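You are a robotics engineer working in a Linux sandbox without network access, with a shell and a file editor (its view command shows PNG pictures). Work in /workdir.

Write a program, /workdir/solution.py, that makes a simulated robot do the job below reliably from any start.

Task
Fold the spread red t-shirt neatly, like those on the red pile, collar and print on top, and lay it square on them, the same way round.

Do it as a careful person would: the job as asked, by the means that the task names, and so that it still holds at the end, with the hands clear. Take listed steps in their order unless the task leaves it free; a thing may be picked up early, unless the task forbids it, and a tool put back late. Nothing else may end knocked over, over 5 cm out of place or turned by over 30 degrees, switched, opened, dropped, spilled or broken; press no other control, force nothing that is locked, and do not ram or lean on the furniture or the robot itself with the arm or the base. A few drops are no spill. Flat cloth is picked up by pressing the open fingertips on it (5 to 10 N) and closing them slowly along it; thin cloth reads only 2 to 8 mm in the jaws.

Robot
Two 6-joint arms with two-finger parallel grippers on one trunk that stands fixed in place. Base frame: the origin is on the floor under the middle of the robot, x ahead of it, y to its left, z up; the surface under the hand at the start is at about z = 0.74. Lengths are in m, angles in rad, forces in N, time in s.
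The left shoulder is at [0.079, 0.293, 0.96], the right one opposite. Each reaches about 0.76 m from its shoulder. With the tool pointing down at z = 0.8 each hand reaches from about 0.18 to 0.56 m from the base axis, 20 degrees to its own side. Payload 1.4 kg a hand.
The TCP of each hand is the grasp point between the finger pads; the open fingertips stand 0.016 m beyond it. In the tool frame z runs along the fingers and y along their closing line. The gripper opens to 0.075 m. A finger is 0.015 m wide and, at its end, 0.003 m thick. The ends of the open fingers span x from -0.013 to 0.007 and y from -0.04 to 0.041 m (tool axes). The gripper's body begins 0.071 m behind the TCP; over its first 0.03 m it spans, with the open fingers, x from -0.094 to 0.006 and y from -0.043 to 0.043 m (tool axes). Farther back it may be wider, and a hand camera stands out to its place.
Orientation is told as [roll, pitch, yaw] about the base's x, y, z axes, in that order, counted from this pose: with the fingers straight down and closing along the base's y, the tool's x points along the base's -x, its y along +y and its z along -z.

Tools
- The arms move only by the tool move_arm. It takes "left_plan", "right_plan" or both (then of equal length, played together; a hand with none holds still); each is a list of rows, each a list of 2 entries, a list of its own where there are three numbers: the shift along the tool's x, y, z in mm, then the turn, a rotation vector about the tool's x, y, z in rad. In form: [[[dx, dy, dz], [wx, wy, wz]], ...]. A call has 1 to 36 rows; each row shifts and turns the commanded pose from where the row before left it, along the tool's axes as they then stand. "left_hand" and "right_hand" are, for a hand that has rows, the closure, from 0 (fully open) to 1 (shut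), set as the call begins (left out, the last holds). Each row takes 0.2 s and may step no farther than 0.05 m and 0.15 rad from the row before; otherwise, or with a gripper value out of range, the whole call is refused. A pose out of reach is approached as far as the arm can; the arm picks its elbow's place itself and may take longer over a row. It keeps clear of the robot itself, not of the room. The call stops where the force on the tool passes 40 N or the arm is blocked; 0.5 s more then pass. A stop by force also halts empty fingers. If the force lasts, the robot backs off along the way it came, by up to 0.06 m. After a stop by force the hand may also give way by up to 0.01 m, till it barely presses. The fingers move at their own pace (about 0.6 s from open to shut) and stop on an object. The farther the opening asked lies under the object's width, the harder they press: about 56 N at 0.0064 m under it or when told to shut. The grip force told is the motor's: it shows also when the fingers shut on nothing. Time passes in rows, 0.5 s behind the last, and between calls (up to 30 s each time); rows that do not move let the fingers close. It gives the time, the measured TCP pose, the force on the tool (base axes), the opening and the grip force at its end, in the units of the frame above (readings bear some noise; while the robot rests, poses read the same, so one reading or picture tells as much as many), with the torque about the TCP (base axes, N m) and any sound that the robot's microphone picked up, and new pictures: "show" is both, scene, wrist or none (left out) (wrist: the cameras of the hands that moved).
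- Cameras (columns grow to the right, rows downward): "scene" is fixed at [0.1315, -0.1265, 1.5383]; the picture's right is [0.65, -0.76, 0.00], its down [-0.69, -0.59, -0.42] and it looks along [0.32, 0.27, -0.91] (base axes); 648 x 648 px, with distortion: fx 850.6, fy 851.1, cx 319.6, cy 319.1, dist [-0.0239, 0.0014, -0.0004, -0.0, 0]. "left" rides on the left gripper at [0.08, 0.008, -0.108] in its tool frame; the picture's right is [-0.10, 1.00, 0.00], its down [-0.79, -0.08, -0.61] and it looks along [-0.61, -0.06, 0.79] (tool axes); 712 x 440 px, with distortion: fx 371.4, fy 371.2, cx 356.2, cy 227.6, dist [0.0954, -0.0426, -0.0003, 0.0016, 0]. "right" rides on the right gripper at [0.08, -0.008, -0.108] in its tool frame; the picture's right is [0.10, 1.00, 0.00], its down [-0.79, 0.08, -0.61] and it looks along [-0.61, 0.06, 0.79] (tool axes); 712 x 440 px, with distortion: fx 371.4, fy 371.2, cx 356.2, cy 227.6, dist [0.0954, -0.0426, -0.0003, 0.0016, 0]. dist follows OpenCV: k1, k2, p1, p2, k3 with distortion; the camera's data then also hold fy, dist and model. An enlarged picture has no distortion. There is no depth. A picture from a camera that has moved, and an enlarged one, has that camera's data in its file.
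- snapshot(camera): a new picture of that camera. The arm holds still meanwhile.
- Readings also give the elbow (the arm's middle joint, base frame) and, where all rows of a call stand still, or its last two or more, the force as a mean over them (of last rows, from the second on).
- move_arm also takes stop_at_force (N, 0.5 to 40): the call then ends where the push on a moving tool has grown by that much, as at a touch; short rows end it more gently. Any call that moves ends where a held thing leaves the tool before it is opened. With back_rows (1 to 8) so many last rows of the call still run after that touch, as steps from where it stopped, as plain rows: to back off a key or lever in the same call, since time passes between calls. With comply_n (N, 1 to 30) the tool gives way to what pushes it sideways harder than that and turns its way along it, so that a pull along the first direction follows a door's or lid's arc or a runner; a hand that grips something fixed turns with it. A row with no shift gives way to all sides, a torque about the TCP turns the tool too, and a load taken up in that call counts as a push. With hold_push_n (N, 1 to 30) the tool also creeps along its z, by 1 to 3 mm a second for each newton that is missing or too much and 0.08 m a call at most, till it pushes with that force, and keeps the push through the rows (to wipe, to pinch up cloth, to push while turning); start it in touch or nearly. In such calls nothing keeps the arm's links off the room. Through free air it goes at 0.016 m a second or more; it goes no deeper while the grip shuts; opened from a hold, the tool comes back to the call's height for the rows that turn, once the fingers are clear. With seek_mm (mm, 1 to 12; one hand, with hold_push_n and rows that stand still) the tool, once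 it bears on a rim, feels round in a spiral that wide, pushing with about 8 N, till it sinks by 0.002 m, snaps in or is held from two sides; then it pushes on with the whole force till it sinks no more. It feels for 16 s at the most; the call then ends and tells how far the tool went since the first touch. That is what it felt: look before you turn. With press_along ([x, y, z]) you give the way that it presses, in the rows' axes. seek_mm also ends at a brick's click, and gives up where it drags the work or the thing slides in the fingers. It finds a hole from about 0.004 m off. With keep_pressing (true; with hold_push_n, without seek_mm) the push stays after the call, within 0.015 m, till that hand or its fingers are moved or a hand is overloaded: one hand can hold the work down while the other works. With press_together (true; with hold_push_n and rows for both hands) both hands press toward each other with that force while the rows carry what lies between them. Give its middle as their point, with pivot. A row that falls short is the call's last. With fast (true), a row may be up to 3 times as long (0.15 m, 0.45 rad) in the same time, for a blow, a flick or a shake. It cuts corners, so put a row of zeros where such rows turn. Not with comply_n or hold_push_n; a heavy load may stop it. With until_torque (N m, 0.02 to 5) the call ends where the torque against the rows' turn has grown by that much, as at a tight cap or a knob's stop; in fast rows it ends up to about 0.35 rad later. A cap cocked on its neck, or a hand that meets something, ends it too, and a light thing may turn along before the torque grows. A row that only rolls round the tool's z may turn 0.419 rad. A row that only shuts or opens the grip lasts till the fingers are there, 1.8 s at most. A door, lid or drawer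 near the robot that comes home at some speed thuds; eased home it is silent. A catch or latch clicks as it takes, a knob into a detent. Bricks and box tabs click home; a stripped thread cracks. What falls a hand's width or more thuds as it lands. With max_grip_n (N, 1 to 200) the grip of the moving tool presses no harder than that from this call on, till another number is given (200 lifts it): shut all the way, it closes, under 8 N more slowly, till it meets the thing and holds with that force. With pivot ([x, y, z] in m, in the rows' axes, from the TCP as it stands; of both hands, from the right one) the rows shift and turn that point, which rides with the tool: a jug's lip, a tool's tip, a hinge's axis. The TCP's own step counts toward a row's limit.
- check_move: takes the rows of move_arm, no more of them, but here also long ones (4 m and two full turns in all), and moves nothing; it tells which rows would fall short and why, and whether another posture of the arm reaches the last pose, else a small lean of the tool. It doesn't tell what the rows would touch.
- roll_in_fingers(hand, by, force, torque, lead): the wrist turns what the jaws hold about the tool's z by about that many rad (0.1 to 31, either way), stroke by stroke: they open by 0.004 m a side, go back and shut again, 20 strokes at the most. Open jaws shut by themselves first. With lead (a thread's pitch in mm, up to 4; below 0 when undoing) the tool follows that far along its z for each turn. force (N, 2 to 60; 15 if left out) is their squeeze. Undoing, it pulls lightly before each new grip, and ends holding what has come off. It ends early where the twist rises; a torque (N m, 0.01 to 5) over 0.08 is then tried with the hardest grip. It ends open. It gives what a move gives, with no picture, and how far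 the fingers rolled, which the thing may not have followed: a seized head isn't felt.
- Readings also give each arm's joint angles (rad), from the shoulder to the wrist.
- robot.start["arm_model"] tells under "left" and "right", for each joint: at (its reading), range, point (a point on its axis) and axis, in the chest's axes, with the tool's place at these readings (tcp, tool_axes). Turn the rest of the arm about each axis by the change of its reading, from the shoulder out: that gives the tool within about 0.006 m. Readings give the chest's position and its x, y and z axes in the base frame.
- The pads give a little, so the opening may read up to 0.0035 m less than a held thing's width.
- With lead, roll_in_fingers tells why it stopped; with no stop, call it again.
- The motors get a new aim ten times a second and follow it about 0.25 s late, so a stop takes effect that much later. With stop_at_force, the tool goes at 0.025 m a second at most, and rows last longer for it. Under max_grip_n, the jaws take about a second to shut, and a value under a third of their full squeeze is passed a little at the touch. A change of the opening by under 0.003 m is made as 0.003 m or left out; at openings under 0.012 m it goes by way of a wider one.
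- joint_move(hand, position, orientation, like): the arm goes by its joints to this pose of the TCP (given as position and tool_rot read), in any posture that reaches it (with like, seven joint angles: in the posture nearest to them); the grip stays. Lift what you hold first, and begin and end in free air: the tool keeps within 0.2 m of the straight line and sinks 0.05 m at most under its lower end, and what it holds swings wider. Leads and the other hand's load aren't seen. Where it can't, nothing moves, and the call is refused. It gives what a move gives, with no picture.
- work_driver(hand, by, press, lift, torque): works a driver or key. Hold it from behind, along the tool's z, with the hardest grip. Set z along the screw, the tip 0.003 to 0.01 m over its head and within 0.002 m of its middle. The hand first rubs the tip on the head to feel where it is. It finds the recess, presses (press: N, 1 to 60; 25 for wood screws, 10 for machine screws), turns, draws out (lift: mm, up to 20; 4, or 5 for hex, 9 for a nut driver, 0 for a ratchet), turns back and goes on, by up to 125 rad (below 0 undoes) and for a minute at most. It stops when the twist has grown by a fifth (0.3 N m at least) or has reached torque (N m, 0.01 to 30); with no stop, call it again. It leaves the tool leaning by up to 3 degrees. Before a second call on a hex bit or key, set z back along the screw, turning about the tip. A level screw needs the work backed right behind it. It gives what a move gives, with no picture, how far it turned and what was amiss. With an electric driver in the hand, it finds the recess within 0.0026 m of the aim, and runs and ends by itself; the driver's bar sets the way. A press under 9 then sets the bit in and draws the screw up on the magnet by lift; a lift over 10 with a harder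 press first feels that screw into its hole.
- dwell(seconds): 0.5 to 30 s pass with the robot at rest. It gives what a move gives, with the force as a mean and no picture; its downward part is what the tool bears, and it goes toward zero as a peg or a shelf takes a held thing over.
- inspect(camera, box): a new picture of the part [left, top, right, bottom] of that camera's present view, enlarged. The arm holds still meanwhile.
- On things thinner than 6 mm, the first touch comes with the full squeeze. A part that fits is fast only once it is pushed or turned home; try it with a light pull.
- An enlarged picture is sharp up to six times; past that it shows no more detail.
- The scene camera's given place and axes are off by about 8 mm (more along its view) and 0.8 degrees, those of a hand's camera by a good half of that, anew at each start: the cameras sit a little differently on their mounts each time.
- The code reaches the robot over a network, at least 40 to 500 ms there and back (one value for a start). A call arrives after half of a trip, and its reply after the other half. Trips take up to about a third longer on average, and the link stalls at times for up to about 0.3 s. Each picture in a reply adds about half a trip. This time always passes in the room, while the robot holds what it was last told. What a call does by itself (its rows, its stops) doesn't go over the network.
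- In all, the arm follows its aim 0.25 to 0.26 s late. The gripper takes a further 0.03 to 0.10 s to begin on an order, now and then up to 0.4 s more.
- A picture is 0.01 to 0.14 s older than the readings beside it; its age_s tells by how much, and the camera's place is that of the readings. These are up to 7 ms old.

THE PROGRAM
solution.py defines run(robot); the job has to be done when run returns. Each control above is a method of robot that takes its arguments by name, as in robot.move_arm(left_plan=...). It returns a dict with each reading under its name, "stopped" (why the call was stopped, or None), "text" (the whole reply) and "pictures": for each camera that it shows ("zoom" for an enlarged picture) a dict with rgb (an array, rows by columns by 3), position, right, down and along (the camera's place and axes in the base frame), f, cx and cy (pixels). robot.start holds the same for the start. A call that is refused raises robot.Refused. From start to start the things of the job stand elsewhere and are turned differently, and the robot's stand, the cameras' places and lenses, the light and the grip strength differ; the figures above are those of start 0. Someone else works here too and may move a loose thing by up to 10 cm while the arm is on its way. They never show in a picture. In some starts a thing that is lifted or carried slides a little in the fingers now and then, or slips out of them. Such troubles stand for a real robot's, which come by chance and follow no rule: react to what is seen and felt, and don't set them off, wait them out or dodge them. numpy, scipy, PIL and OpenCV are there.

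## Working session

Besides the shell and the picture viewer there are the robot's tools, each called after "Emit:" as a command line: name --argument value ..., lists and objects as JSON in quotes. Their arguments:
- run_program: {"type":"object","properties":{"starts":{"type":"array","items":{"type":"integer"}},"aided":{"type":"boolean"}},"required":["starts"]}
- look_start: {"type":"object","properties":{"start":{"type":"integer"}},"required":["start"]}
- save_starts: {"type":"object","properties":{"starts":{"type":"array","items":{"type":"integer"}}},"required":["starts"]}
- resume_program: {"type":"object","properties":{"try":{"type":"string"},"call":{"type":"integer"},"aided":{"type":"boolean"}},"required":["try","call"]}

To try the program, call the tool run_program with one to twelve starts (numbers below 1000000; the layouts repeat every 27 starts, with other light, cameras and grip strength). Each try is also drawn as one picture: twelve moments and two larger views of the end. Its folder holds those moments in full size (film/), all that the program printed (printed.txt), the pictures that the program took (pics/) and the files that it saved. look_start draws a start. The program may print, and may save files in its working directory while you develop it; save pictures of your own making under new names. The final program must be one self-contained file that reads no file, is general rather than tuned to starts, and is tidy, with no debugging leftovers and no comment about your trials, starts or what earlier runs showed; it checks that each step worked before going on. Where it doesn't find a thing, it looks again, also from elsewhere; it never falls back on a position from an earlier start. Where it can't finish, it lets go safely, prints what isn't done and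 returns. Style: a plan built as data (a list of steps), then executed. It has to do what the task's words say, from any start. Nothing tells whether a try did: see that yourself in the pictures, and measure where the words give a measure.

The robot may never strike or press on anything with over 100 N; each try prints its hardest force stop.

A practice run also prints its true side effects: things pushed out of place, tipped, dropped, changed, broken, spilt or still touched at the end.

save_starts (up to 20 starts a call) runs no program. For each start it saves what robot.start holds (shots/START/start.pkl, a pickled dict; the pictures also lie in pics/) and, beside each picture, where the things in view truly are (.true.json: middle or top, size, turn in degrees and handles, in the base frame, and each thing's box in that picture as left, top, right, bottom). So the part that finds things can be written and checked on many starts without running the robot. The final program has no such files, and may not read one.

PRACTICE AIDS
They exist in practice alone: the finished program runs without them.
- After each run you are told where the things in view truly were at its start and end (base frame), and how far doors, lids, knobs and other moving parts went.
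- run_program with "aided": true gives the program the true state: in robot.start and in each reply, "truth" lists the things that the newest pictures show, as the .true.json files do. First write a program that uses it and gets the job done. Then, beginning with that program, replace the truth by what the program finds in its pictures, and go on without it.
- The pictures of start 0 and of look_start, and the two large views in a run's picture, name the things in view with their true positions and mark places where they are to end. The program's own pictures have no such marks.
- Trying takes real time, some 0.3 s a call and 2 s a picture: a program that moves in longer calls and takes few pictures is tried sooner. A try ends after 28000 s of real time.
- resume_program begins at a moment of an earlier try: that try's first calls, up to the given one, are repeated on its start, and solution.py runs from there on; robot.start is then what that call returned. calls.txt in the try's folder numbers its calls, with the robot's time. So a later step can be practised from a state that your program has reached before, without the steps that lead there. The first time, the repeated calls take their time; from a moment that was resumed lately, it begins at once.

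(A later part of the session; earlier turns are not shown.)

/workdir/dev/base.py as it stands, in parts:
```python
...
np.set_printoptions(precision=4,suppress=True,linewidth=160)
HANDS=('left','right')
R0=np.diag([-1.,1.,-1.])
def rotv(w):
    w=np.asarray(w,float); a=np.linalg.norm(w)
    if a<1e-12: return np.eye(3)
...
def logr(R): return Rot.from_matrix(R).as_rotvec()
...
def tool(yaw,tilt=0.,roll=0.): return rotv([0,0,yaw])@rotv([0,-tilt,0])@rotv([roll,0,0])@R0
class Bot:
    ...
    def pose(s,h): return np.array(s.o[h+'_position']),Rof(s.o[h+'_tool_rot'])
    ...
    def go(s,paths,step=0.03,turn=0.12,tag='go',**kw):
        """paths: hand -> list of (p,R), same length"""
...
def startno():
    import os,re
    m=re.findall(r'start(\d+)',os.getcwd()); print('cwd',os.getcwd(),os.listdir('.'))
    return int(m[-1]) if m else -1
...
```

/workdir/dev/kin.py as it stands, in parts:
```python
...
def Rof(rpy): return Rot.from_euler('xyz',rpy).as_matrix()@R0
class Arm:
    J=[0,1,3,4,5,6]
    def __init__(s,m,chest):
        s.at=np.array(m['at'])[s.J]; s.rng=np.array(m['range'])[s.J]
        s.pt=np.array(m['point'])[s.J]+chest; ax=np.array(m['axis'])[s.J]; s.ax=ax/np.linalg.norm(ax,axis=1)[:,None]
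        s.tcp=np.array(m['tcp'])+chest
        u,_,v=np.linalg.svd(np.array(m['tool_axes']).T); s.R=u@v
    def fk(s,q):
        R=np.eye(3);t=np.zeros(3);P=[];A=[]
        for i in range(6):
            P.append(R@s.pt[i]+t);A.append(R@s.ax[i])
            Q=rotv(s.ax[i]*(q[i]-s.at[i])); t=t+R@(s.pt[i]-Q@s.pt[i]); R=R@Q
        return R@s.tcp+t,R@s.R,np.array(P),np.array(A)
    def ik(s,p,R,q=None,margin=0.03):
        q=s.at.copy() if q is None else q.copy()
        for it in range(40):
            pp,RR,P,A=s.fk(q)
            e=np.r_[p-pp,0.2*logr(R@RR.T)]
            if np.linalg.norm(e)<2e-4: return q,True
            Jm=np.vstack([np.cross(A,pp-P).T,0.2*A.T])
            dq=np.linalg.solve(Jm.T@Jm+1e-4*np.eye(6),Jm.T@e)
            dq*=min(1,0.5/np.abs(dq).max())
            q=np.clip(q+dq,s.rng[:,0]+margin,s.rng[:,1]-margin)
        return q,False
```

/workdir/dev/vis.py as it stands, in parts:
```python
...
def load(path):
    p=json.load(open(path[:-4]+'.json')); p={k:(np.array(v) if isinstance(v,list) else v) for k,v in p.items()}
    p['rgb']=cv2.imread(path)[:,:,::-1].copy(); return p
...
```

Emit:
run_program --starts '[21,48,75,102]' --aided true

```text
start 21: the program ran to its end; ended at 34 s after 18 calls; force stops 0; side effects: none; picture: runs/007_start21/film.png
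truly, at the start (base frame, m): small red t-shirt middle [0.464, -0.013, 0.742], its own corners (two of the hem, then the upper outer ends) [[0.21, -0.203, 0.742], [0.199, 0.162, 0.743], [0.583, 0.265, 0.743], [0.599, -0.284, 0.743]], the middle of its top edge [0.688, -0.006, 0.742], 100% lying open; folded red t-shirt middle [0.332, -0.461, 0.771], turned -89.0 degrees; folded red t-shirt middle [0.329, -0.458, 0.75], turned -91.0 degrees
truly, at the end (base frame, m): small red t-shirt middle [0.464, -0.013, 0.742], its own corners (two of the hem, then the upper outer ends) [[0.21, -0.203, 0.742], [0.199, 0.161, 0.742], [0.583, 0.265, 0.742], [0.599, -0.284, 0.742]], the middle of its top edge [0.688, -0.006, 0.742], 100% lying open; folded red t-shirt middle [0.332, -0.461, 0.771], turned -89.0 degrees; folded red t-shirt middle [0.329, -0.458, 0.75], turned -91.0 degrees
is at the shoulder); short by 0.017 m and 0.017 rad)
[22.3] go l p[ 0.2353 -0.1144  0.8694] r[-0.016  0.358  0.019] F[-2.8, 5.0, -0.3] gap 0.03 gf 0.0 | r p[ 0.5352 -0.2802  0.8602] r[ 0.009 -0.52   0.03 ] F[1.6, -0.2, 1.7] gap 0.03 gf 0.0 
      > left hand out of reach, approached as far as the arm can: row 4 (row 4: joint 4 at its end (1 is at the shoulder); short by 0.01 m and 0.017 rad)
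[24.3] still l p[ 0.2284 -0.1133  0.8445] r[0.002 0.367 0.024] F[-1.2, 4.1, -1.8] gap 0.03 gf 0.1 | r p[ 0.5395 -0.2799  0.8394] r[ 0.009 -0.506  0.03 ] F[-2.7, -1.0, -0.5] gap 0.03 gf 0.0 
[25.9] close l p[ 0.2226 -0.1021  0.8328] r[0.009 0.374 0.024] F[2.7, -3.4, -0.3] gap 0.0 gf 41.8 | r p[ 0.5441 -0.2669  0.8298] r[ 0.01  -0.503  0.033] F[-3.6, -0.8, 0.6] gap 0.0 gf 41.3 
[27.2] go l p[ 0.2296 -0.1449  0.807 ] r[-0.03   0.401  0.021] F[-2.5, 6.1, 1.1] gap 0.0 gf 41.7 | r p[ 0.5575 -0.2541  0.8012] r[ 0.005 -0.55   0.025] F[0.8, -0.2, 1.5] gap 0.0 gf 41.6 
      > left hand out of reach, approached as far as the arm can: row 2 (row 2: joint 4 at its end (1 is at the shoulder); short by 0.012 m and 0.017 rad)
[28.6] go l p[ 0.2248 -0.1244  0.7957] r[0.019 0.443 0.038] F[-3.7, 4.4, -0.6] gap 0.0 gf 41.7 | r p[ 0.5511 -0.1689  0.8242] r[-0.002 -0.545  0.035] F[-2.9, -0.3, 0.6] gap 0.0 gf 41.9 
      > right hand out of reach, approached as far as the arm can: row 3 (row 3: the arm would meet the other arm; short by 0.018 m and 0.0 rad)
[29.8] still l p[ 0.2255 -0.1258  0.7976] r[0.012 0.441 0.037] F[-1.6, 1.9, -0.8] gap 0.03 gf 0.1 | r p[ 0.5513 -0.1691  0.8244] r[-0.002 -0.544  0.034] F[-1.5, -0.7, -1.2] gap 0.03 gf 0.0 
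[30.6] go l p[ 0.2254 -0.1047  0.8064] r[0.004 0.452 0.03 ] F[5.4, -7.2, -1.1] gap 0.03 gf 0.2 | r p[ 0.5515 -0.1691  0.8245] r[ 0.    -0.546  0.031] F[-2.7, -0.6, 0.1] gap 0.03 gf 0.0 
      > right hand out of reach, approached as far as the arm can: row 1 (row 1: the arm would meet the other arm; short by 0.022 m and 0.0 rad)
[33.9] go l p[0.3004 0.4212 0.957 ] r[-0.01  -0.101  0.005] F[-0.2, -0.7, 0.5] gap 0.03 gf 0.1 | r p[ 0.2979 -0.4195  0.96  ] r[ 0.002 -0.084 -0.01 ] F[-2.6, 1.6, -1.8] gap 0.03 gf 0.0 
{'name': 'small red t-shirt', 'centre': [0.464, -0.013, 0.742], 'corners': [[0.21, -0.203, 0.742], [0.599, -0.284, 0.742], [0.583, 0.265, 0.742], [0.199, 0.161, 0.742]], 'top_z': 0.747, 'own_corners': [[0.21, -0.203, 0.742], [0.199, 0.161, 0.742], [0.583, 0.265, 0.742], [0.599, -0.284, 0.742]], 'lies_open': 1.0, 'neck': [0.688, -0.006, 0.742]}

start 48: the program ran to its end; ended at 39 s after 18 calls; force stops 0; side effects: none; picture: runs/007_start48/film.png
truly, at the start (base frame, m): small red t-shirt middle [0.464, -0.013, 0.742], its own corners (two of the hem, then the upper outer ends) [[0.21, -0.203, 0.742], [0.199, 0.162, 0.743], [0.583, 0.265, 0.743], [0.599, -0.284, 0.743]], the middle of its top edge [0.688, -0.006, 0.742], 100% lying open; folded red t-shirt middle [0.332, -0.461, 0.771], turned -89.0 degrees; folded red t-shirt middle [0.329, -0.458, 0.75], turned -91.0 degrees
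truly, at the end (base frame, m): small red t-shirt middle [0.454, -0.009, 0.743], its own corners (two of the hem, then the upper outer ends) [[0.21, -0.203, 0.742], [0.19, 0.12, 0.745], [0.539, 0.251, 0.754], [0.591, -0.27, 0.742]], the middle of its top edge [0.677, 0.008, 0.742], 98% lying open; folded red t-shirt middle [0.332, -0.461, 0.771], turned -89.0 degrees; folded red t-shirt middle [0.329, -0.458, 0.75], turned -91.0 degrees
t the shoulder); short by 0.011 m and 0.017 rad)
[24.8] go l p[ 0.2389 -0.1207  0.8505] r[-0.011  0.375  0.026] F[-1.9, 3.1, 1.5] gap 0.0299 gf 0.0 | r p[ 0.5392 -0.268   0.8426] r[ 0.004 -0.52   0.032] F[-0.4, -1.1, 1.0] gap 0.0299 gf 0.0 
      > left hand out of reach, approached as far as the arm can: row 6 (row 6: joint 4 at its end (1 is at the shoulder); short by 0.01 m and 0.017 rad)
[26.7] still l p[ 0.2312 -0.1183  0.8241] r[0.012 0.386 0.033] F[4.6, -5.6, -0.2] gap 0.0299 gf 0.2 | r p[ 0.5442 -0.2672  0.8234] r[ 0.004 -0.508  0.031] F[-3.6, -0.7, -0.2] gap 0.0299 gf 0.0 
[28.5] close l p[ 0.2244 -0.1062  0.8137] r[0.01  0.389 0.031] F[5.4, -7.3, -1.3] gap 0.0 gf 41.8 | r p[ 0.5492 -0.2544  0.8141] r[ 0.008 -0.511  0.034] F[-2.4, -0.5, 0.0] gap 0.0 gf 41.3 
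[29.7] go l p[ 0.2314 -0.1421  0.7975] r[-0.021  0.414  0.028] F[-3.6, 5.0, -0.1] gap 0.0 gf 41.5 | r p[ 0.5624 -0.2372  0.7824] r[ 0.    -0.568  0.026] F[0.5, 0.1, 1.6] gap 0.0 gf 41.5 
      > left hand out of reach, approached as far as the arm can: row 2 (row 2: joint 4 at its end (1 is at the shoulder); short by 0.032 m and 0.035 rad)
[32.8] go l p[ 0.2201 -0.0846  0.7657] r[0.016 0.468 0.04 ] F[1.4, -3.7, 1.7] gap 0.0 gf 41.9 | r p[0.5439 0.0045 0.7782] r[-0.005 -0.531  0.035] F[-3.9, -3.2, 0.6] gap 0.0 gf 40.8 
      > right hand out of reach, approached as far as the arm can: row 11 (row 11: the arm would meet the other arm; short by 0.017 m and 0.0 rad)
[35.0] still l p[ 0.2185 -0.0825  0.767 ] r[0.023 0.473 0.04 ] F[2.6, -2.0, 2.0] gap 0.0299 gf 0.1 | r p[0.5444 0.0038 0.7785] r[-0.005 -0.531  0.033] F[0.3, 0.7, -0.7] gap 0.0299 gf 0.0 
[35.9] go l p[ 0.22   -0.0659  0.7704] r[-0.005  0.449  0.031] F[4.9, -4.8, -2.3] gap 0.0299 gf 0.1 | r p[0.5458 0.0189 0.7894] r[ 0.009 -0.559  0.021] F[0.1, -0.3, 0.2] gap 0.0299 gf 0.1 
      > right hand out of reach, approached as far as the arm can: row 1 (row 1: the arm would meet the other arm; short by 0.009 m and 0.0 rad)
[39.2] go l p[0.2998 0.4244 0.9624] r[ 0.    -0.122 -0.002] F[-1.5, -1.9, -2.1] gap 0.0299 gf 0.1 | r p[ 0.2968 -0.4189  0.9541] r[-0.01  -0.084 -0.007] F[-1.8, 2.6, -2.2] gap 0.0299 gf 0.0 
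{'name': 'small red t-shirt', 'centre': [0.454, -0.009, 0.743], 'corners': [[0.21, -0.203, 0.742], [0.591, -0.27, 0.742], [0.59, 0.218, 0.75], [0.19, 0.12, 0.745]], 'top_z': 0.768, 'own_corners': [[0.21, -0.203, 0.742], [0.19, 0.12, 0.745], [0.539, 0.251, 0.754], [0.591, -0.27, 0.742]], 'lies_open': 0.98, 'neck': [0.677, 0.008, 0.742]}

start 75: the program ran to its end; ended at 34 s after 18 calls; force stops 0; side effects: none; picture: runs/007_start75/film.png
truly, at the start (base frame, m): small red t-shirt middle [0.464, -0.013, 0.742], its own corners (two of the hem, then the upper outer ends) [[0.21, -0.203, 0.742], [0.199, 0.162, 0.743], [0.583, 0.265, 0.743], [0.599, -0.284, 0.743]], the middle of its top edge [0.688, -0.006, 0.742], 100% lying open; folded red t-shirt middle [0.332, -0.461, 0.771], turned -89.0 degrees; folded red t-shirt middle [0.329, -0.458, 0.75], turned -91.0 degrees
truly, at the end (base frame, m): small red t-shirt middle [0.464, -0.013, 0.742], its own corners (two of the hem, then the upper outer ends) [[0.21, -0.203, 0.742], [0.199, 0.162, 0.742], [0.583, 0.265, 0.742], [0.599, -0.284, 0.742]], the middle of its top edge [0.688, -0.006, 0.742], 100% lying open
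377 0.03 ] F[3.7, -4.7, -0.1] gap 0.0219 gf 0.0 | r p[ 0.5447 -0.2789  0.8261] r[ 0.001 -0.517  0.03 ] F[-3.4, -0.4, 0.8] gap 0.0219 gf 0.1 
[26.1] close l p[ 0.2259 -0.1179  0.8196] r[0.004 0.379 0.028] F[3.9, -3.8, -0.7] gap 0.0 gf 42.0 | r p[ 0.5523 -0.2784  0.8143] r[ 0.002 -0.513  0.03 ] F[-0.5, -0.8, -0.2] gap 0.0 gf 41.1 
[27.2] go l p[ 0.2296 -0.1478  0.8098] r[-0.033  0.388  0.024] F[-3.3, 3.8, 1.3] gap 0.0 gf 41.9 | r p[ 0.5617 -0.2688  0.7988] r[ 0.003 -0.557  0.026] F[2.8, 0.5, 0.6] gap 0.0 gf 41.8 
      > left hand out of reach, approached as far as the arm can: row 2 (row 2: joint 4 at its end (1 is at the shoulder); short by 0.029 m and 0.017 rad)
[29.9] go l p[ 0.2189 -0.0685  0.7733] r[0.033 0.48  0.045] F[2.6, -4.1, -1.3] gap 0.0 gf 41.4 | r p[0.5437 0.0117 0.8011] r[ 0.002 -0.541  0.037] F[-2.3, -0.8, 1.8] gap 0.0 gf 41.5 
      > right hand out of reach, approached as far as the arm can: row 10 (row 10: the arm would meet the other arm; short by 0.019 m and 0.0 rad)
[31.5] still l p[ 0.2188 -0.0685  0.7736] r[0.032 0.48  0.045] F[3.0, -3.0, -0.9] gap 0.0299 gf 0.0 | r p[0.5437 0.0117 0.8014] r[ 0.001 -0.543  0.037] F[-1.0, -0.4, 0.1] gap 0.0299 gf 0.2 
[32.5] go l p[ 0.218  -0.0493  0.7889] r[-0.009  0.447  0.031] F[3.1, -2.8, -0.3] gap 0.0299 gf 0.0 | r p[0.5442 0.0334 0.8198] r[ 0.004 -0.553  0.028] F[-2.4, -2.1, -0.1] gap 0.0299 gf 0.0 
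      > left hand out of reach, approached as far as the arm can: row 2 (row 2: the arm would meet the other arm; short by 0.024 m and 0.0 rad)
      > right hand out of reach, approached as far as the arm can: row 2 (row 2: the arm would meet the other arm; short by 0.02 m and 0.0 rad)
[33.5] go l p[0.2277 0.0004 0.8072] r[-0.007  0.394  0.033] F[-0.2, -1.0, -1.3] gap 0.0299 gf 0.0 | r p[ 0.5188 -0.0052  0.8189] r[-0.014 -0.492  0.027] F[3.2, 2.0, -1.5] gap 0.0299 gf 0.1 
      > left hand out of reach, approached as far as the arm can: row 2 (row 2: the arm would meet the other arm; short by 0.032 m and 0.035 rad)
      > right hand out of reach, approached as far as the arm can: row 2 (row 2: the arm would meet the other arm; short by 0.045 m and 0.035 rad)
{'name': 'small red t-shirt', 'centre': [0.464, -0.013, 0.742], 'corners': [[0.21, -0.203, 0.742], [0.599, -0.284, 0.742], [0.583, 0.265, 0.742], [0.199, 0.162, 0.742]], 'top_z': 0.747, 'own_corners': [[0.21, -0.203, 0.742], [0.199, 0.162, 0.742], [0.583, 0.265, 0.742], [0.599, -0.284, 0.742]], 'lies_open': 1.0, 'neck': [0.688, -0.006, 0.742]}

start 102: the program ran to its end; ended at 32 s after 18 calls; force stops 0; side effects: none; picture: runs/007_start102/film.png
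truly, at the start (base frame, m): small red t-shirt middle [0.464, -0.013, 0.742], its own corners (two of the hem, then the upper outer ends) [[0.21, -0.203, 0.742], [0.199, 0.162, 0.743], [0.583, 0.265, 0.743], [0.599, -0.284, 0.743]], the middle of its top edge [0.688, -0.006, 0.742], 100% lying open; folded red t-shirt middle [0.332, -0.461, 0.771], turned -89.0 degrees; folded red t-shirt middle [0.329, -0.458, 0.75], turned -91.0 degrees
truly, at the end (base frame, m): small red t-shirt middle [0.464, -0.013, 0.742], its own corners (two of the hem, then the upper outer ends) [[0.21, -0.203, 0.742], [0.199, 0.162, 0.743], [0.583, 0.265, 0.743], [0.599, -0.284, 0.743]], the middle of its top edge [0.688, -0.006, 0.742], 100% lying open
 0.0 
[26.4] close l p[ 0.2222 -0.102   0.822 ] r[0.007 0.379 0.028] F[3.4, -5.8, 0.2] gap 0.0 gf 41.4 | r p[ 0.5494 -0.2649  0.8195] r[ 0.005 -0.518  0.03 ] F[-4.7, 0.4, 1.2] gap 0.0 gf 41.6 
[27.5] go l p[ 0.2311 -0.1422  0.8001] r[-0.028  0.405  0.023] F[-3.5, 5.2, 0.6] gap 0.0 gf 41.2 | r p[ 0.5592 -0.2524  0.7982] r[ 0.005 -0.553  0.028] F[-1.9, -0.8, 1.6] gap 0.0 gf 41.8 
      > left hand out of reach, approached as far as the arm can: row 2 (row 2: joint 4 at its end (1 is at the shoulder); short by 0.011 m and 0.017 rad)
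[28.9] go l p[ 0.2243 -0.1253  0.7936] r[0.018 0.443 0.042] F[5.1, -7.3, -0.2] gap 0.0 gf 41.6 | r p[ 0.5505 -0.1649  0.8214] r[ 0.005 -0.539  0.03 ] F[-2.3, -1.1, -0.1] gap 0.0 gf 41.8 
      > right hand out of reach, approached as far as the arm can: row 3 (row 3: the arm would meet the other arm; short by 0.013 m and 0.0 rad)
[30.1] still l p[ 0.2243 -0.1252  0.7933] r[0.018 0.443 0.042] F[3.3, -4.8, -0.8] gap 0.0301 gf 0.1 | r p[ 0.5507 -0.1659  0.8214] r[-0.002 -0.539  0.032] F[-2.8, -0.7, -0.8] gap 0.0301 gf 0.1 
[31.1] go l p[ 0.2243 -0.125   0.7932] r[0.019 0.443 0.042] F[4.2, -6.8, -1.0] gap 0.0301 gf 0.0 | r p[ 0.551  -0.1459  0.8327] r[ 0.    -0.551  0.028] F[2.4, -0.2, -0.2] gap 0.0301 gf 0.1 
      > left hand out of reach, approached as far as the arm can: row 1 (row 1: the arm would meet the other arm; short by 0.023 m and 0.017 rad)
[31.9] go l p[ 0.2242 -0.1251  0.7944] r[0.016 0.443 0.04 ] F[-1.7, 2.3, 0.8] gap 0.0301 gf 0.1 | r p[ 0.5507 -0.1463  0.8317] r[ 0.    -0.55   0.028] F[-0.4, -1.2, 0.8] gap 0.0301 gf 0.0 STOP stopped in row 1 (left hand): the arm was blocked (arm near the other arm); the commanded pose is now the measured one
      > left hand out of reach, approached as far as the arm can: row 1 (row 1: the arm would meet the other arm; short by 0.035 m and 0.035 rad)
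      > right hand out of reach, approached as far as the arm can: row 1 (row 1: the arm would meet the other arm; short by 0.022 m and 0.017 rad)
      > stops so far: 1
      > stopped in row 1 (left hand): the arm was blocked (arm near the other arm); the commanded pose is now the measured one
{'name': 'small red t-shirt', 'centre': [0.464, -0.013, 0.742], 'corners': [[0.21, -0.203, 0.742], [0.599, -0.284, 0.743], [0.583, 0.265, 0.743], [0.199, 0.162, 0.743]], 'top_z': 0.747, 'own_corners': [[0.21, -0.203, 0.742], [0.199, 0.162, 0.743], [0.583, 0.265, 0.743], [0.599, -0.284, 0.743]], 'lies_open': 1.0, 'neck': [0.688, -0.006, 0.742]}
```

```bash
cd /workdir; ls -l --time-style=full-iso runs | tail -4
```

```text
drwxr-xr-x 4 agent agent 4096 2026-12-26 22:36:15.844442194 +0000 007_start102
drwxr-xr-x 4 agent agent 4096 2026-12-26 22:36:35.916442927 +0000 007_start21
drwxr-xr-x 4 agent agent 4096 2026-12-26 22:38:07.216446264 +0000 007_start48
drwxr-xr-x 4 agent agent 4096 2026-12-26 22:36:26.520442584 +0000 007_start75
```

```bash
cd /workdir; grep -m1 cwd runs/007_start21/printed.txt; python3 - <<'E'
s=open('dev/base.py').read()
s=s.replace("HANDS=('left','right')","HANDS=('left','right')\nLOG=open('log.txt','w')\n_print=print\ndef print(*a): _print(*a,file=LOG,flush=True)",1)
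k=open('dev/kin.py').read(); s+=k[k.index('class Arm'):]
open('dev/base.py','w').write(s)
E
cat > dev/e4.py <<'E'
def run(robot):
    import re
    b=Bot(robot); rng=np.random.default_rng(startno())
    A={h:Arm(b.o['arm_model'][h],np.array(b.o['chest position'])) for h in HANDS}
    b.go({'left':([0.35,0.3,0.88],tool(0.,0.1)),'right':([0.35,-0.3,0.88],tool(0,0.1))},step=0.045)
    def rows(h,pts):
        p0,Rc=b.pose(h); out=[]
        for p,R in pts:
            out.append([(Rc.T@(np.array(p)-p0)*1000).tolist(),logr(Rc.T@R).tolist()]); p0=np.array(p);Rc=R
        return out
    def ok(h,p,R): return A[h].ik(np.array(p),R,margin=0.08)[1]
    data=[]
    while len(data)<70:
        h,o=HANDS if rng.random()<.5 else HANDS[::-1]; sg=1 if h=='left' else -1
        rr=lambda: tool(rng.uniform(-1.7,1.7) if rng.random()<.6 else rng.uniform(-.3,.3),rng.uniform(-.4,.6),rng.uniform(-.5,.5))
        Rh,Ro=rr(),rr()
        if len(data)%4==3:
            p0=np.array([0.33,rng.uniform(-0.3,0.3),rng.uniform(0.755,0.85)]); p1=p0-[0.2,0,0]
            if not(ok(h,p0,Rh) and ok(h,(p0+p1)/2,Rh)): continue
            po=np.array([0.3,-sg*0.6,0.88]); Ro=tool(0,0.1); kind='body'
        else:
            po=np.array([rng.uniform(.24,.58),rng.uniform(-.15,.15),rng.uniform(.76,.88)])
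            p0=np.array([rng.uniform(.24,.58),po[1]+sg*0.34,rng.uniform(.76,.88)]); p1=p0-[0,sg*0.42,0]; kind='arm'
            if not(ok(o,po,Ro) and ok(h,p0,Rh) and ok(h,(p0+p1)/2,Rh)): continue
        r=robot.check_move(**{h+'_plan':rows(h,[(p0,Rh),(p0,Rh),(p1,Rh)]),o+'_plan':rows(o,[b.pose(o),(po,Ro),(po,Ro)])})
        data.append(dict(kind=kind,h=h,o=o,p0=p0,p1=p1,Rh=Rh,po=po,Ro=Ro,text=r['text'])); print(kind,h,r['text'])
    pickle.dump(data,open('probe.pkl','wb'))
E
cat dev/base.py dev/e4.py > solution.py
```

```text
cwd /workdir/runs/007_start21 ['.link', 'solution.py', 'printed.txt', 'pics']
```

Emit:
run_program --starts '[21,48,75,102]'

```text
start 21: the program ran to its end; ended at 8 s after 71 calls; force stops 0; side effects: none; picture: runs/008_start21/film.png
truly, at the start (base frame, m): small red t-shirt middle [0.464, -0.013, 0.742], its own corners (two of the hem, then the upper outer ends) [[0.21, -0.203, 0.742], [0.199, 0.162, 0.743], [0.583, 0.265, 0.743], [0.599, -0.284, 0.743]], the middle of its top edge [0.688, -0.006, 0.742], 100% lying open; folded red t-shirt middle [0.332, -0.461, 0.771], turned -89.0 degrees; folded red t-shirt middle [0.329, -0.458, 0.75], turned -91.0 degrees
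truly, at the end (base frame, m): small red t-shirt middle [0.464, -0.013, 0.742], its own corners (two of the hem, then the upper outer ends) [[0.21, -0.203, 0.742], [0.199, 0.162, 0.743], [0.583, 0.265, 0.743], [0.599, -0.284, 0.743]], the middle of its top edge [0.688, -0.006, 0.742], 100% lying open; folded red t-shirt middle [0.332, -0.461, 0.771], turned -89.0 degrees; folded red t-shirt middle [0.329, -0.458, 0.75], turned -91.0 degrees

start 48: the program ran to its end; ended at 13 s after 71 calls; force stops 0; side effects: none; picture: runs/008_start48/film.png
truly, at the start (base frame, m): small red t-shirt middle [0.464, -0.013, 0.742], its own corners (two of the hem, then the upper outer ends) [[0.21, -0.203, 0.742], [0.199, 0.162, 0.743], [0.583, 0.265, 0.743], [0.599, -0.284, 0.743]], the middle of its top edge [0.688, -0.006, 0.742], 100% lying open; folded red t-shirt middle [0.332, -0.461, 0.771], turned -89.0 degrees; folded red t-shirt middle [0.329, -0.458, 0.75], turned -91.0 degrees
truly, at the end (base frame, m): small red t-shirt middle [0.464, -0.013, 0.742], its own corners (two of the hem, then the upper outer ends) [[0.21, -0.203, 0.742], [0.199, 0.162, 0.743], [0.583, 0.265, 0.743], [0.599, -0.284, 0.743]], the middle of its top edge [0.688, -0.006, 0.742], 100% lying open; folded red t-shirt middle [0.332, -0.461, 0.771], turned -89.0 degrees; folded red t-shirt middle [0.329, -0.458, 0.75], turned -91.0 degrees

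start 75: the program ran to its end; ended at 6 s after 71 calls; force stops 0; side effects: none; picture: runs/008_start75/film.png
truly, at the start (base frame, m): small red t-shirt middle [0.464, -0.013, 0.742], its own corners (two of the hem, then the upper outer ends) [[0.21, -0.203, 0.742], [0.199, 0.162, 0.743], [0.583, 0.265, 0.743], [0.599, -0.284, 0.743]], the middle of its top edge [0.688, -0.006, 0.742], 100% lying open; folded red t-shirt middle [0.332, -0.461, 0.771], turned -89.0 degrees; folded red t-shirt middle [0.329, -0.458, 0.75], turned -91.0 degrees
truly, at the end (base frame, m): small red t-shirt middle [0.464, -0.013, 0.742], its own corners (two of the hem, then the upper outer ends) [[0.21, -0.203, 0.742], [0.199, 0.162, 0.743], [0.583, 0.265, 0.743], [0.599, -0.284, 0.743]], the middle of its top edge [0.688, -0.006, 0.742], 100% lying open; folded red t-shirt middle [0.332, -0.461, 0.771], turned -89.0 degrees; folded red t-shirt middle [0.329, -0.458, 0.75], turned -91.0 degrees

start 102: the program ran to its end; ended at 8 s after 71 calls; force stops 0; side effects: none; picture: runs/008_start102/film.png
truly, at the start (base frame, m): small red t-shirt middle [0.464, -0.013, 0.742], its own corners (two of the hem, then the upper outer ends) [[0.21, -0.203, 0.742], [0.199, 0.162, 0.743], [0.583, 0.265, 0.743], [0.599, -0.284, 0.743]], the middle of its top edge [0.688, -0.006, 0.742], 100% lying open; folded red t-shirt middle [0.332, -0.461, 0.771], turned -89.0 degrees; folded red t-shirt middle [0.329, -0.458, 0.75], turned -91.0 degrees
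truly, at the end (base frame, m): small red t-shirt middle [0.464, -0.013, 0.742], its own corners (two of the hem, then the upper outer ends) [[0.21, -0.203, 0.742], [0.199, 0.162, 0.743], [0.583, 0.265, 0.743], [0.599, -0.284, 0.743]], the middle of its top edge [0.688, -0.006, 0.742], 100% lying open; folded red t-shirt middle [0.332, -0.461, 0.771], turned -89.0 degrees; folded red t-shirt middle [0.329, -0.458, 0.75], turned -91.0 degrees
```

```bash
cd /workdir; ls runs/008_start21; head -20 runs/008_start21/log.txt | cut -c1-330
```

```text
calls.txt
film
film.png
log.txt
pics
printed.txt
probe.pkl
solution.py
cwd /workdir/runs/008_start21 ['log.txt', '.link', 'solution.py', 'printed.txt', 'pics']
[1.6] go l p[0.3539 0.3009 0.8842] r[ 0.007 -0.106  0.005] F[-2.2, -0.9, 1.1] gap 0.0749 gf 0.0 | r p[ 0.3515 -0.3016  0.8835] r[-0.002 -0.11  -0.005] F[1.2, -0.6, 1.6] gap 0.0749 gf 0.0 
arm left left hand would fall short: row 3 (row 3: the arm would meet the other arm; short by 0.229 m and 0.0 rad; another posture of the arm reaches the last pose)
arm right right hand would fall short: row 3 (row 3: joint 6 at its end (1 is at the shoulder); short by 0.044 m and 0.0 rad; no clear posture reaches the last pose from here; it does with the tool turned by [0.192, 0.175, 0.017] rad about the base axes)
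arm right right hand would fall short: row 3 (row 3: the arm would meet the other arm; short by 0.205 m and 0.0 rad; no clear posture reaches the last pose from here; it does with the tool turned by [0.401, -0.332, 0.07] rad about the base axes)
body right right hand would fall short: row 3 (row 3: the arm would meet the robot's body; short by 0.061 m and 0.0 rad; no clear posture reaches the last pose from here)
arm left left hand would fall short: row 3 (row 3: the arm would meet the other arm; short by 0.208 m and 0.0 rad; no clear posture reaches the last pose from here)
arm right right hand would fall short: row 3 (row 3: the arm would meet the other arm; short by 0.205 m and 0.0 rad; another posture of the arm reaches the last pose)
arm left left hand would fall short: row 3 (row 3: the arm would meet the other arm; short by 0.114 m and 0.0 rad; no clear posture reaches the last pose from here; it does with the tool turned by [-0.122, -0.227, 0.035] rad about the base axes)
body left left hand would fall short: row 3 (row 3: the arm would meet the robot's body; short by 0.069 m and 0.0 rad; no clear posture reaches the last pose from here)
arm right right hand would fall short: row 3 (row 3: the arm would meet the other arm; short by 0.278 m and 0.0 rad; no clear posture reaches the last pose from here; it does with the tool turned by [0.175, -0.192, 0.017] rad about the base axes)
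arm right right hand would fall short: row 3 (row 3: the arm would meet the other arm; short by 0.224 m and 0.0 rad; another posture of the arm reaches the last pose)
arm left left hand would fall short: row 3 (row 3: the arm would meet the other arm; short by 0.105 m and 0.0 rad; another posture of the arm reaches the last pose)
body right right hand would fall short: row 3 (row 3: the arm would meet the robot's body; short by 0.158 m and 0.0 rad; no clear posture reaches the last pose from here)
arm left left hand would fall short: row 3 (row 3: the arm would meet the other arm; short by 0.253 m and 0.0 rad; another posture of the arm reaches the last pose)
arm left left hand would fall short: row 3 (row 3: the arm would meet the other arm; short by 0.129 m and 0.0 rad; another posture of the arm reaches the last pose)
arm left left hand would fall short: row 3 (row 3: the arm can't take that pose from this posture; short by 0.162 m and 0.0 rad; no clear posture reaches the last pose from here)
body left left hand would fall short: row 3 (row 3: the arm would meet the robot's body; short by 0.096 m and 0.0 rad; no clear posture reaches the last pose from here)
arm left left hand would fall short: row 3 (row 3: the arm would meet the other arm; short by 0.227 m and 0.0 rad; no clear posture reaches the last pose from here; it does with the tool turned by [-0.192, -0.192, -0.017] rad about the base axes)
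arm left every row is in reach
```

```bash
cd /workdir; cat > dev/fitcol.py <<'E'
import sys,re,glob,pickle; sys.path.insert(0,'dev')
from kin import *
from scipy.optimize import least_squares
np.set_printoptions(precision=4,suppress=True,linewidth=160)
d=pickle.load(open('shots/21/start.pkl','rb'))
A={h:Arm(d['arm_model'][h],np.array(d['chest position'])) for h in('left','right')}
D=[x for f in glob.glob('runs/008_*/probe.pkl') for x in pickle.load(open(f,'rb'))]
arm=[];body=[]
for x in D:
    m=re.match(x['h']+r" hand would fall short: row 3 \(row 3: the arm would meet the (other arm|robot's body); short by ([\d.]+) m and 0.0 rad",x['text'])
    if not m or x['o']+' hand would' in x['text']: continue
    dr=x['p1']-x['p0']; dr/=np.linalg.norm(dr); p=x['p1']-dr*float(m[2])
    q,ok=A[x['h']].ik(p,x['Rh'],margin=0); qo,ok2=A[x['o']].ik(x['po'],x['Ro'],margin=0)
    if not ok: continue
    if m[1]=='other arm':
        if ok2: arm.append((A[x['h']].fk(q),A[x['o']].fk(qo)))
    else: body.append(A[x['h']].fk(q))
print(len(arm),len(body))
TP=np.array([[0,0.035,0.005],[0,-0.035,0.005],[0,0.04,-0.04],[0,-0.04,-0.04],[-0.01,0.035,-0.08],[-0.01,-0.035,-0.08],[-0.08,0.035,-0.08],[-0.08,-0.035,-0.08],[-0.044,0,-0.09],[0.08,0,-0.108],[0.04,0,-0.108]])
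names=['tip','tip','fin','fin','b1','b1','b2','b2','bc','cam','stalk','up','up','el','fa','fa','fa','P3','P34','P4','P4b','P5']
U=sorted(set(names)); idx=np.array([U.index(n) for n in names])
def sph(f):
    p,R,P,Ax=f
    S=[p+TP@R.T,[(P[1]+P[2])/2,P[1]*.25+P[2]*.75,P[2],P[2]*.7+P[3]*.3,P[2]*.45+P[3]*.55,P[2]*.2+P[3]*.8,P[3],(P[3]+P[4])/2,P[4],p+R@[-0.044,0,-0.166],P[5]]]
    return np.vstack(S)
Ds=np.array([np.linalg.norm(sph(a)[:,None]-sph(b)[None],axis=-1) for a,b in arm])
r0=np.array([{'tip':.012,'fin':.015,'cam':.02,'stalk':.012,'b1':.02,'b2':.02}.get(n,.04) for n in U])
def res(r):
    rr=r[idx]; return (Ds-rr[:,None]-rr[None]).reshape(len(Ds),-1).min(1)
s=least_squares(lambda r:np.r_[res(r),0.3*(r-r0)],r0,loss='soft_l1',f_scale=0.01)
print(dict(zip(U,s.x.round(3)))); e=res(s.x); print(np.percentile(e,[0,5,25,50,75,95,100]))
rr=s.x[idx]
for Dm,ee in zip(Ds,e):
    if abs(ee)>0.015:
        i,j=np.unravel_index((Dm-rr[:,None]-rr[None]).argmin(),Dm.shape); print(round(ee,3),names[i],names[j])
print('body')
for f in body:
    S=sph(f); c=np.linalg.norm(np.c_[np.maximum(S[:,0]-0.16,0),np.maximum(np.maximum(S[:,2]-0.865,0.805-S[:,2]),0)],axis=1)-rr
    c[11:14]=1
    i=c.argmin(); print(names[i],S[i].round(3),round(c[i],3),end=' | ')
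E
python3 dev/fitcol.py
```

```text
161 67
{'P3': np.float64(0.06), 'P34': np.float64(0.052), 'P4': np.float64(0.05), 'P4b': np.float64(0.044), 'P5': np.float64(0.026), 'b1': np.float64(0.004), 'b2': np.float64(0.014), 'bc': np.float64(0.003), 'cam': np.float64(0.014), 'el': np.float64(0.052), 'fa': np.float64(0.031), 'fin': np.float64(0.016), 'stalk': np.float64(-0.002), 'tip': np.float64(0.011), 'up': np.float64(0.036)}
[-0.0325 -0.0132 -0.0042 -0.0012  0.0052  0.0209  0.0357]
0.024 b1 P4
0.036 b2 P4
0.016 P4 cam
0.029 b2 P4
0.025 fin P4
0.027 P4 cam
-0.033 P4 cam
0.021 fin P4
0.02 cam P4
-0.026 cam P4
0.029 fin P4
0.019 P4 fin
-0.018 cam b2
0.024 b2 P4
0.027 b2 P4
body
cam [ 0.096 -0.088  0.881] 0.002 | cam [ 0.193 -0.19   0.827] 0.019 | fin [0.185 0.307 0.85 ] 0.01 | cam [0.175 0.023 0.864] 0.001 | cam [0.188 0.116 0.859] 0.014 | cam [0.132 0.288 0.878] -0.001 | cam [0.2   0.048 0.826] 0.026 | fin [0.184 0.202 0.855] 0.008 | fin [0.177 0.149 0.823] 0.001 | fin [0.183 0.026 0.837] 0.007 | cam [0.172 0.084 0.865] -0.002 | fin [ 0.183 -0.009  0.863] 0.007 | cam [ 0.193 -0.3    0.854] 0.019 | b2 [ 0.197 -0.372  0.862] 0.023 | cam [ 0.156 -0.319  0.888] 0.009 | cam [0.192 0.032 0.847] 0.018 | fin [ 0.181 -0.078  0.829] 0.005 | fin [ 0.181 -0.068  0.857] 0.006 | cam [ 0.179 -0.352  0.863] 0.005 | fin [0.191 0.296 0.839] 0.015 | fin [ 0.197 -0.077  0.803] 0.022 | cam [0.177 0.081 0.865] 0.003 | cam [0.198 0.127 0.796] 0.025 | tip [ 0.179 -0.209  0.815] 0.008 | tip [ 0.18  -0.086  0.815] 0.009 | cam [ 0.113 -0.109  0.882] 0.003 | cam [0.183 0.199 0.861] 0.009 | cam [0.179 0.037 0.867] 0.005 | fin [ 0.183 -0.067  0.858] 0.007 | fin [ 0.178 -0.27   0.794] 0.006 | tip [0.178 0.208 0.851] 0.007 | cam [ 0.182 -0.27   0.852] 0.008 | fin [0.17  0.106 0.883] 0.005 | cam [0.197 0.226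 0.827] 0.023 | cam [ 0.181 -0.211  0.859] 0.007 | cam [0.129 0.231 0.872] -0.007 | cam [ 0.196 -0.18   0.827] 0.022 | fin [ 0.185 -0.02   0.805] 0.01 | fin [ 0.189 -0.003  0.821] 0.014 | cam [ 0.192 -0.016  0.817] 0.018 | cam [0.178 0.076 0.862] 0.003 | tip [0.18  0.133 0.802] 0.009 | cam [ 0.141 -0.03   0.893] 0.014 | fin [ 0.17  -0.215  0.877] -0.0 | cam [0.148 0.437 0.861] -0.014 | fin [0.189 0.252 0.835] 0.013 | fin [ 0.187 -0.004  0.834] 0.011 | fin [ 0.213 -0.197  0.878] 0.039 | fin [ 0.182 -0.203  0.848] 0.007 | cam [0.164 0.072 0.887] 0.009 | fin [0.173 0.039 0.872] -0.001 | fin [0.177 0.086 0.867] 0.001 | fin [0.171 0.07  0.878] 0.001 | cam [0.128 0.323 0.873] -0.006 | cam [ 0.129 -0.303  0.871] -0.008 | cam [0.189 0.164 0.847] 0.015 | fin [ 0.173 -0.073  0.864] -0.003 | cam [0.124 0.231 0.87 ] -0.009 | cam [ 0.128 -0.257  0.906] 0.027 | cam [0.186 0.268 0.816] 0.012 | tip [0.179 0.119 0.806] 0.008 | tip [0.179 0.074 0.8  ] 0.008 | cam [0.158 0.042 0.894] 0.015 | cam [ 0.142 -0.068  0.873] -0.006 | cam [0.194 0.017 0.836] 0.019 | tip [0.176 0.276 0.796] 0.008 | cam [ 0.192 -0.109  0.819] 0.018 | 
```

```bash
cd /workdir; cat >> dev/fitcol.py <<'E'
print('\n--- free fit')
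def frames(f):
    p,R,P,Ax=f
    y=Ax[3]*np.sign(1); 
    def fr(o,x,y):
        x=x/np.linalg.norm(x); return o,np.c_[x,y,np.cross(x,y)]
    sg=np.sign(np.dot(np.cross(Ax[3],P[4]-P[3]),Ax[4]))
    return [fr(P[1],P[2]-P[1],y),fr(P[2],P[3]-P[2],y),fr(P[3],-sg*Ax[4],y),(p,R)]
f=A['left'].fk(np.array([0,0,np.pi/2,np.pi/2,np.pi/2,0])); print(frames(f)[2]); f=A['right'].fk(np.array([0,0,np.pi/2,np.pi/2,np.pi/2,0])); print(frames(f)[2])
# link, x,y,z,r, mirrored
S0=[(0,.13,0,0,.04,0),(0,.264,0,0,.05,0),(1,.08,0,0.02,.035,0),(1,.14,0,0.015,.035,0),(1,.2,0,0,.035,0),(2,0,0,0,.05,0),(2,0.04,0,-0.074,.04,0),(2,0.075,0,-0.074,.04,0),(2,0.04,0,-0.02,.04,0),
(3,-.044,0,-.166,.04,0),(3,-.044,0,-.12,.035,0),(3,-.075,.03,-.085,.02,1),(3,-.01,.035,-.08,.018,1),(3,0,.04,-.04,.016,1),(3,0,.037,.005,.011,1),(3,.08,0,-.108,.02,0),(3,.035,0,-.115,.008,0)]
L=np.array([s[0] for s in S0]); M=np.array([s[5] for s in S0])>0; x0=np.array([s[1:5] for s in S0])
LL=np.r_[L,L[M]]
def pack(fs): 
    F=[frames(f) for f in fs]; return np.array([[g[0] for g in f] for f in F]),np.array([[g[1] for g in f] for f in F])
Oa,Ra=pack([a for a,b in arm]); Ob,Rb=pack([b for a,b in arm])
def res2(x):
    x=x.reshape(-1,4).copy(); x[~M,1]=0; X=np.vstack([x,x[M]*[1,-1,1,1]])
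    a=Oa[:,LL]+np.einsum('nkij,kj->nki',Ra[:,LL],X[:,:3]); b=Ob[:,LL]+np.einsum('nkij,kj->nki',Rb[:,LL],X[:,:3])
    return (np.linalg.norm(a[:,:,None]-b[:,None],axis=-1)-X[:,3][:,None]-X[:,3][None]).reshape(len(a),-1).min(1)
s=least_squares(lambda x:np.r_[res2(x),0.4*(x-x0.ravel())],x0.ravel(),loss='soft_l1',f_scale=0.01)
print(np.c_[L,s.x.reshape(-1,4).round(3),M]); print(np.percentile(res2(s.x),[0,5,25,50,75,95,100]))
E
python3 dev/fitcol.py | sed -n '/free fit/,$p'
```

```text
--- free fit
(array([0.3249, 0.3   , 1.2839]), array([[ 1.    , -0.    ,  0.0001],
       [ 0.    ,  1.    ,  0.    ],
       [-0.0001, -0.    ,  1.    ]]))
(array([ 0.3248, -0.2999,  1.284 ]), array([[ 1.    , -0.    , -0.0001],
       [ 0.    ,  1.    , -0.    ],
       [ 0.0001, -0.    ,  1.    ]]))
[[ 0.     0.13   0.     0.     0.04   0.   ]
 [ 0.     0.256 -0.    -0.004  0.054  0.   ]
 [ 1.     0.077 -0.     0.021  0.036  0.   ]
 [ 1.     0.142 -0.     0.037  0.039  0.   ]
 [ 1.     0.201 -0.    -0.006  0.029  0.   ]
 [ 2.     0.005 -0.    -0.003  0.048  0.   ]
 [ 2.     0.043  0.    -0.083  0.017  0.   ]
 [ 2.     0.071  0.    -0.075  0.036  0.   ]
 [ 2.     0.046 -0.    -0.006  0.028  0.   ]
 [ 3.    -0.048  0.    -0.152  0.033  0.   ]
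 [ 3.    -0.048 -0.    -0.133  0.025  0.   ]
 [ 3.    -0.089  0.049 -0.077  0.013  1.   ]
 [ 3.     0.005  0.072 -0.062  0.008  1.   ]
 [ 3.    -0.006  0.03  -0.041  0.012  1.   ]
 [ 3.    -0.031  0.064  0.006  0.008  1.   ]
 [ 3.     0.092 -0.    -0.109  0.01   0.   ]
 [ 3.     0.035 -0.    -0.123  0.009  0.   ]]
[-0.0088 -0.0071 -0.0031 -0.0002  0.0029  0.0067  0.0121]
```

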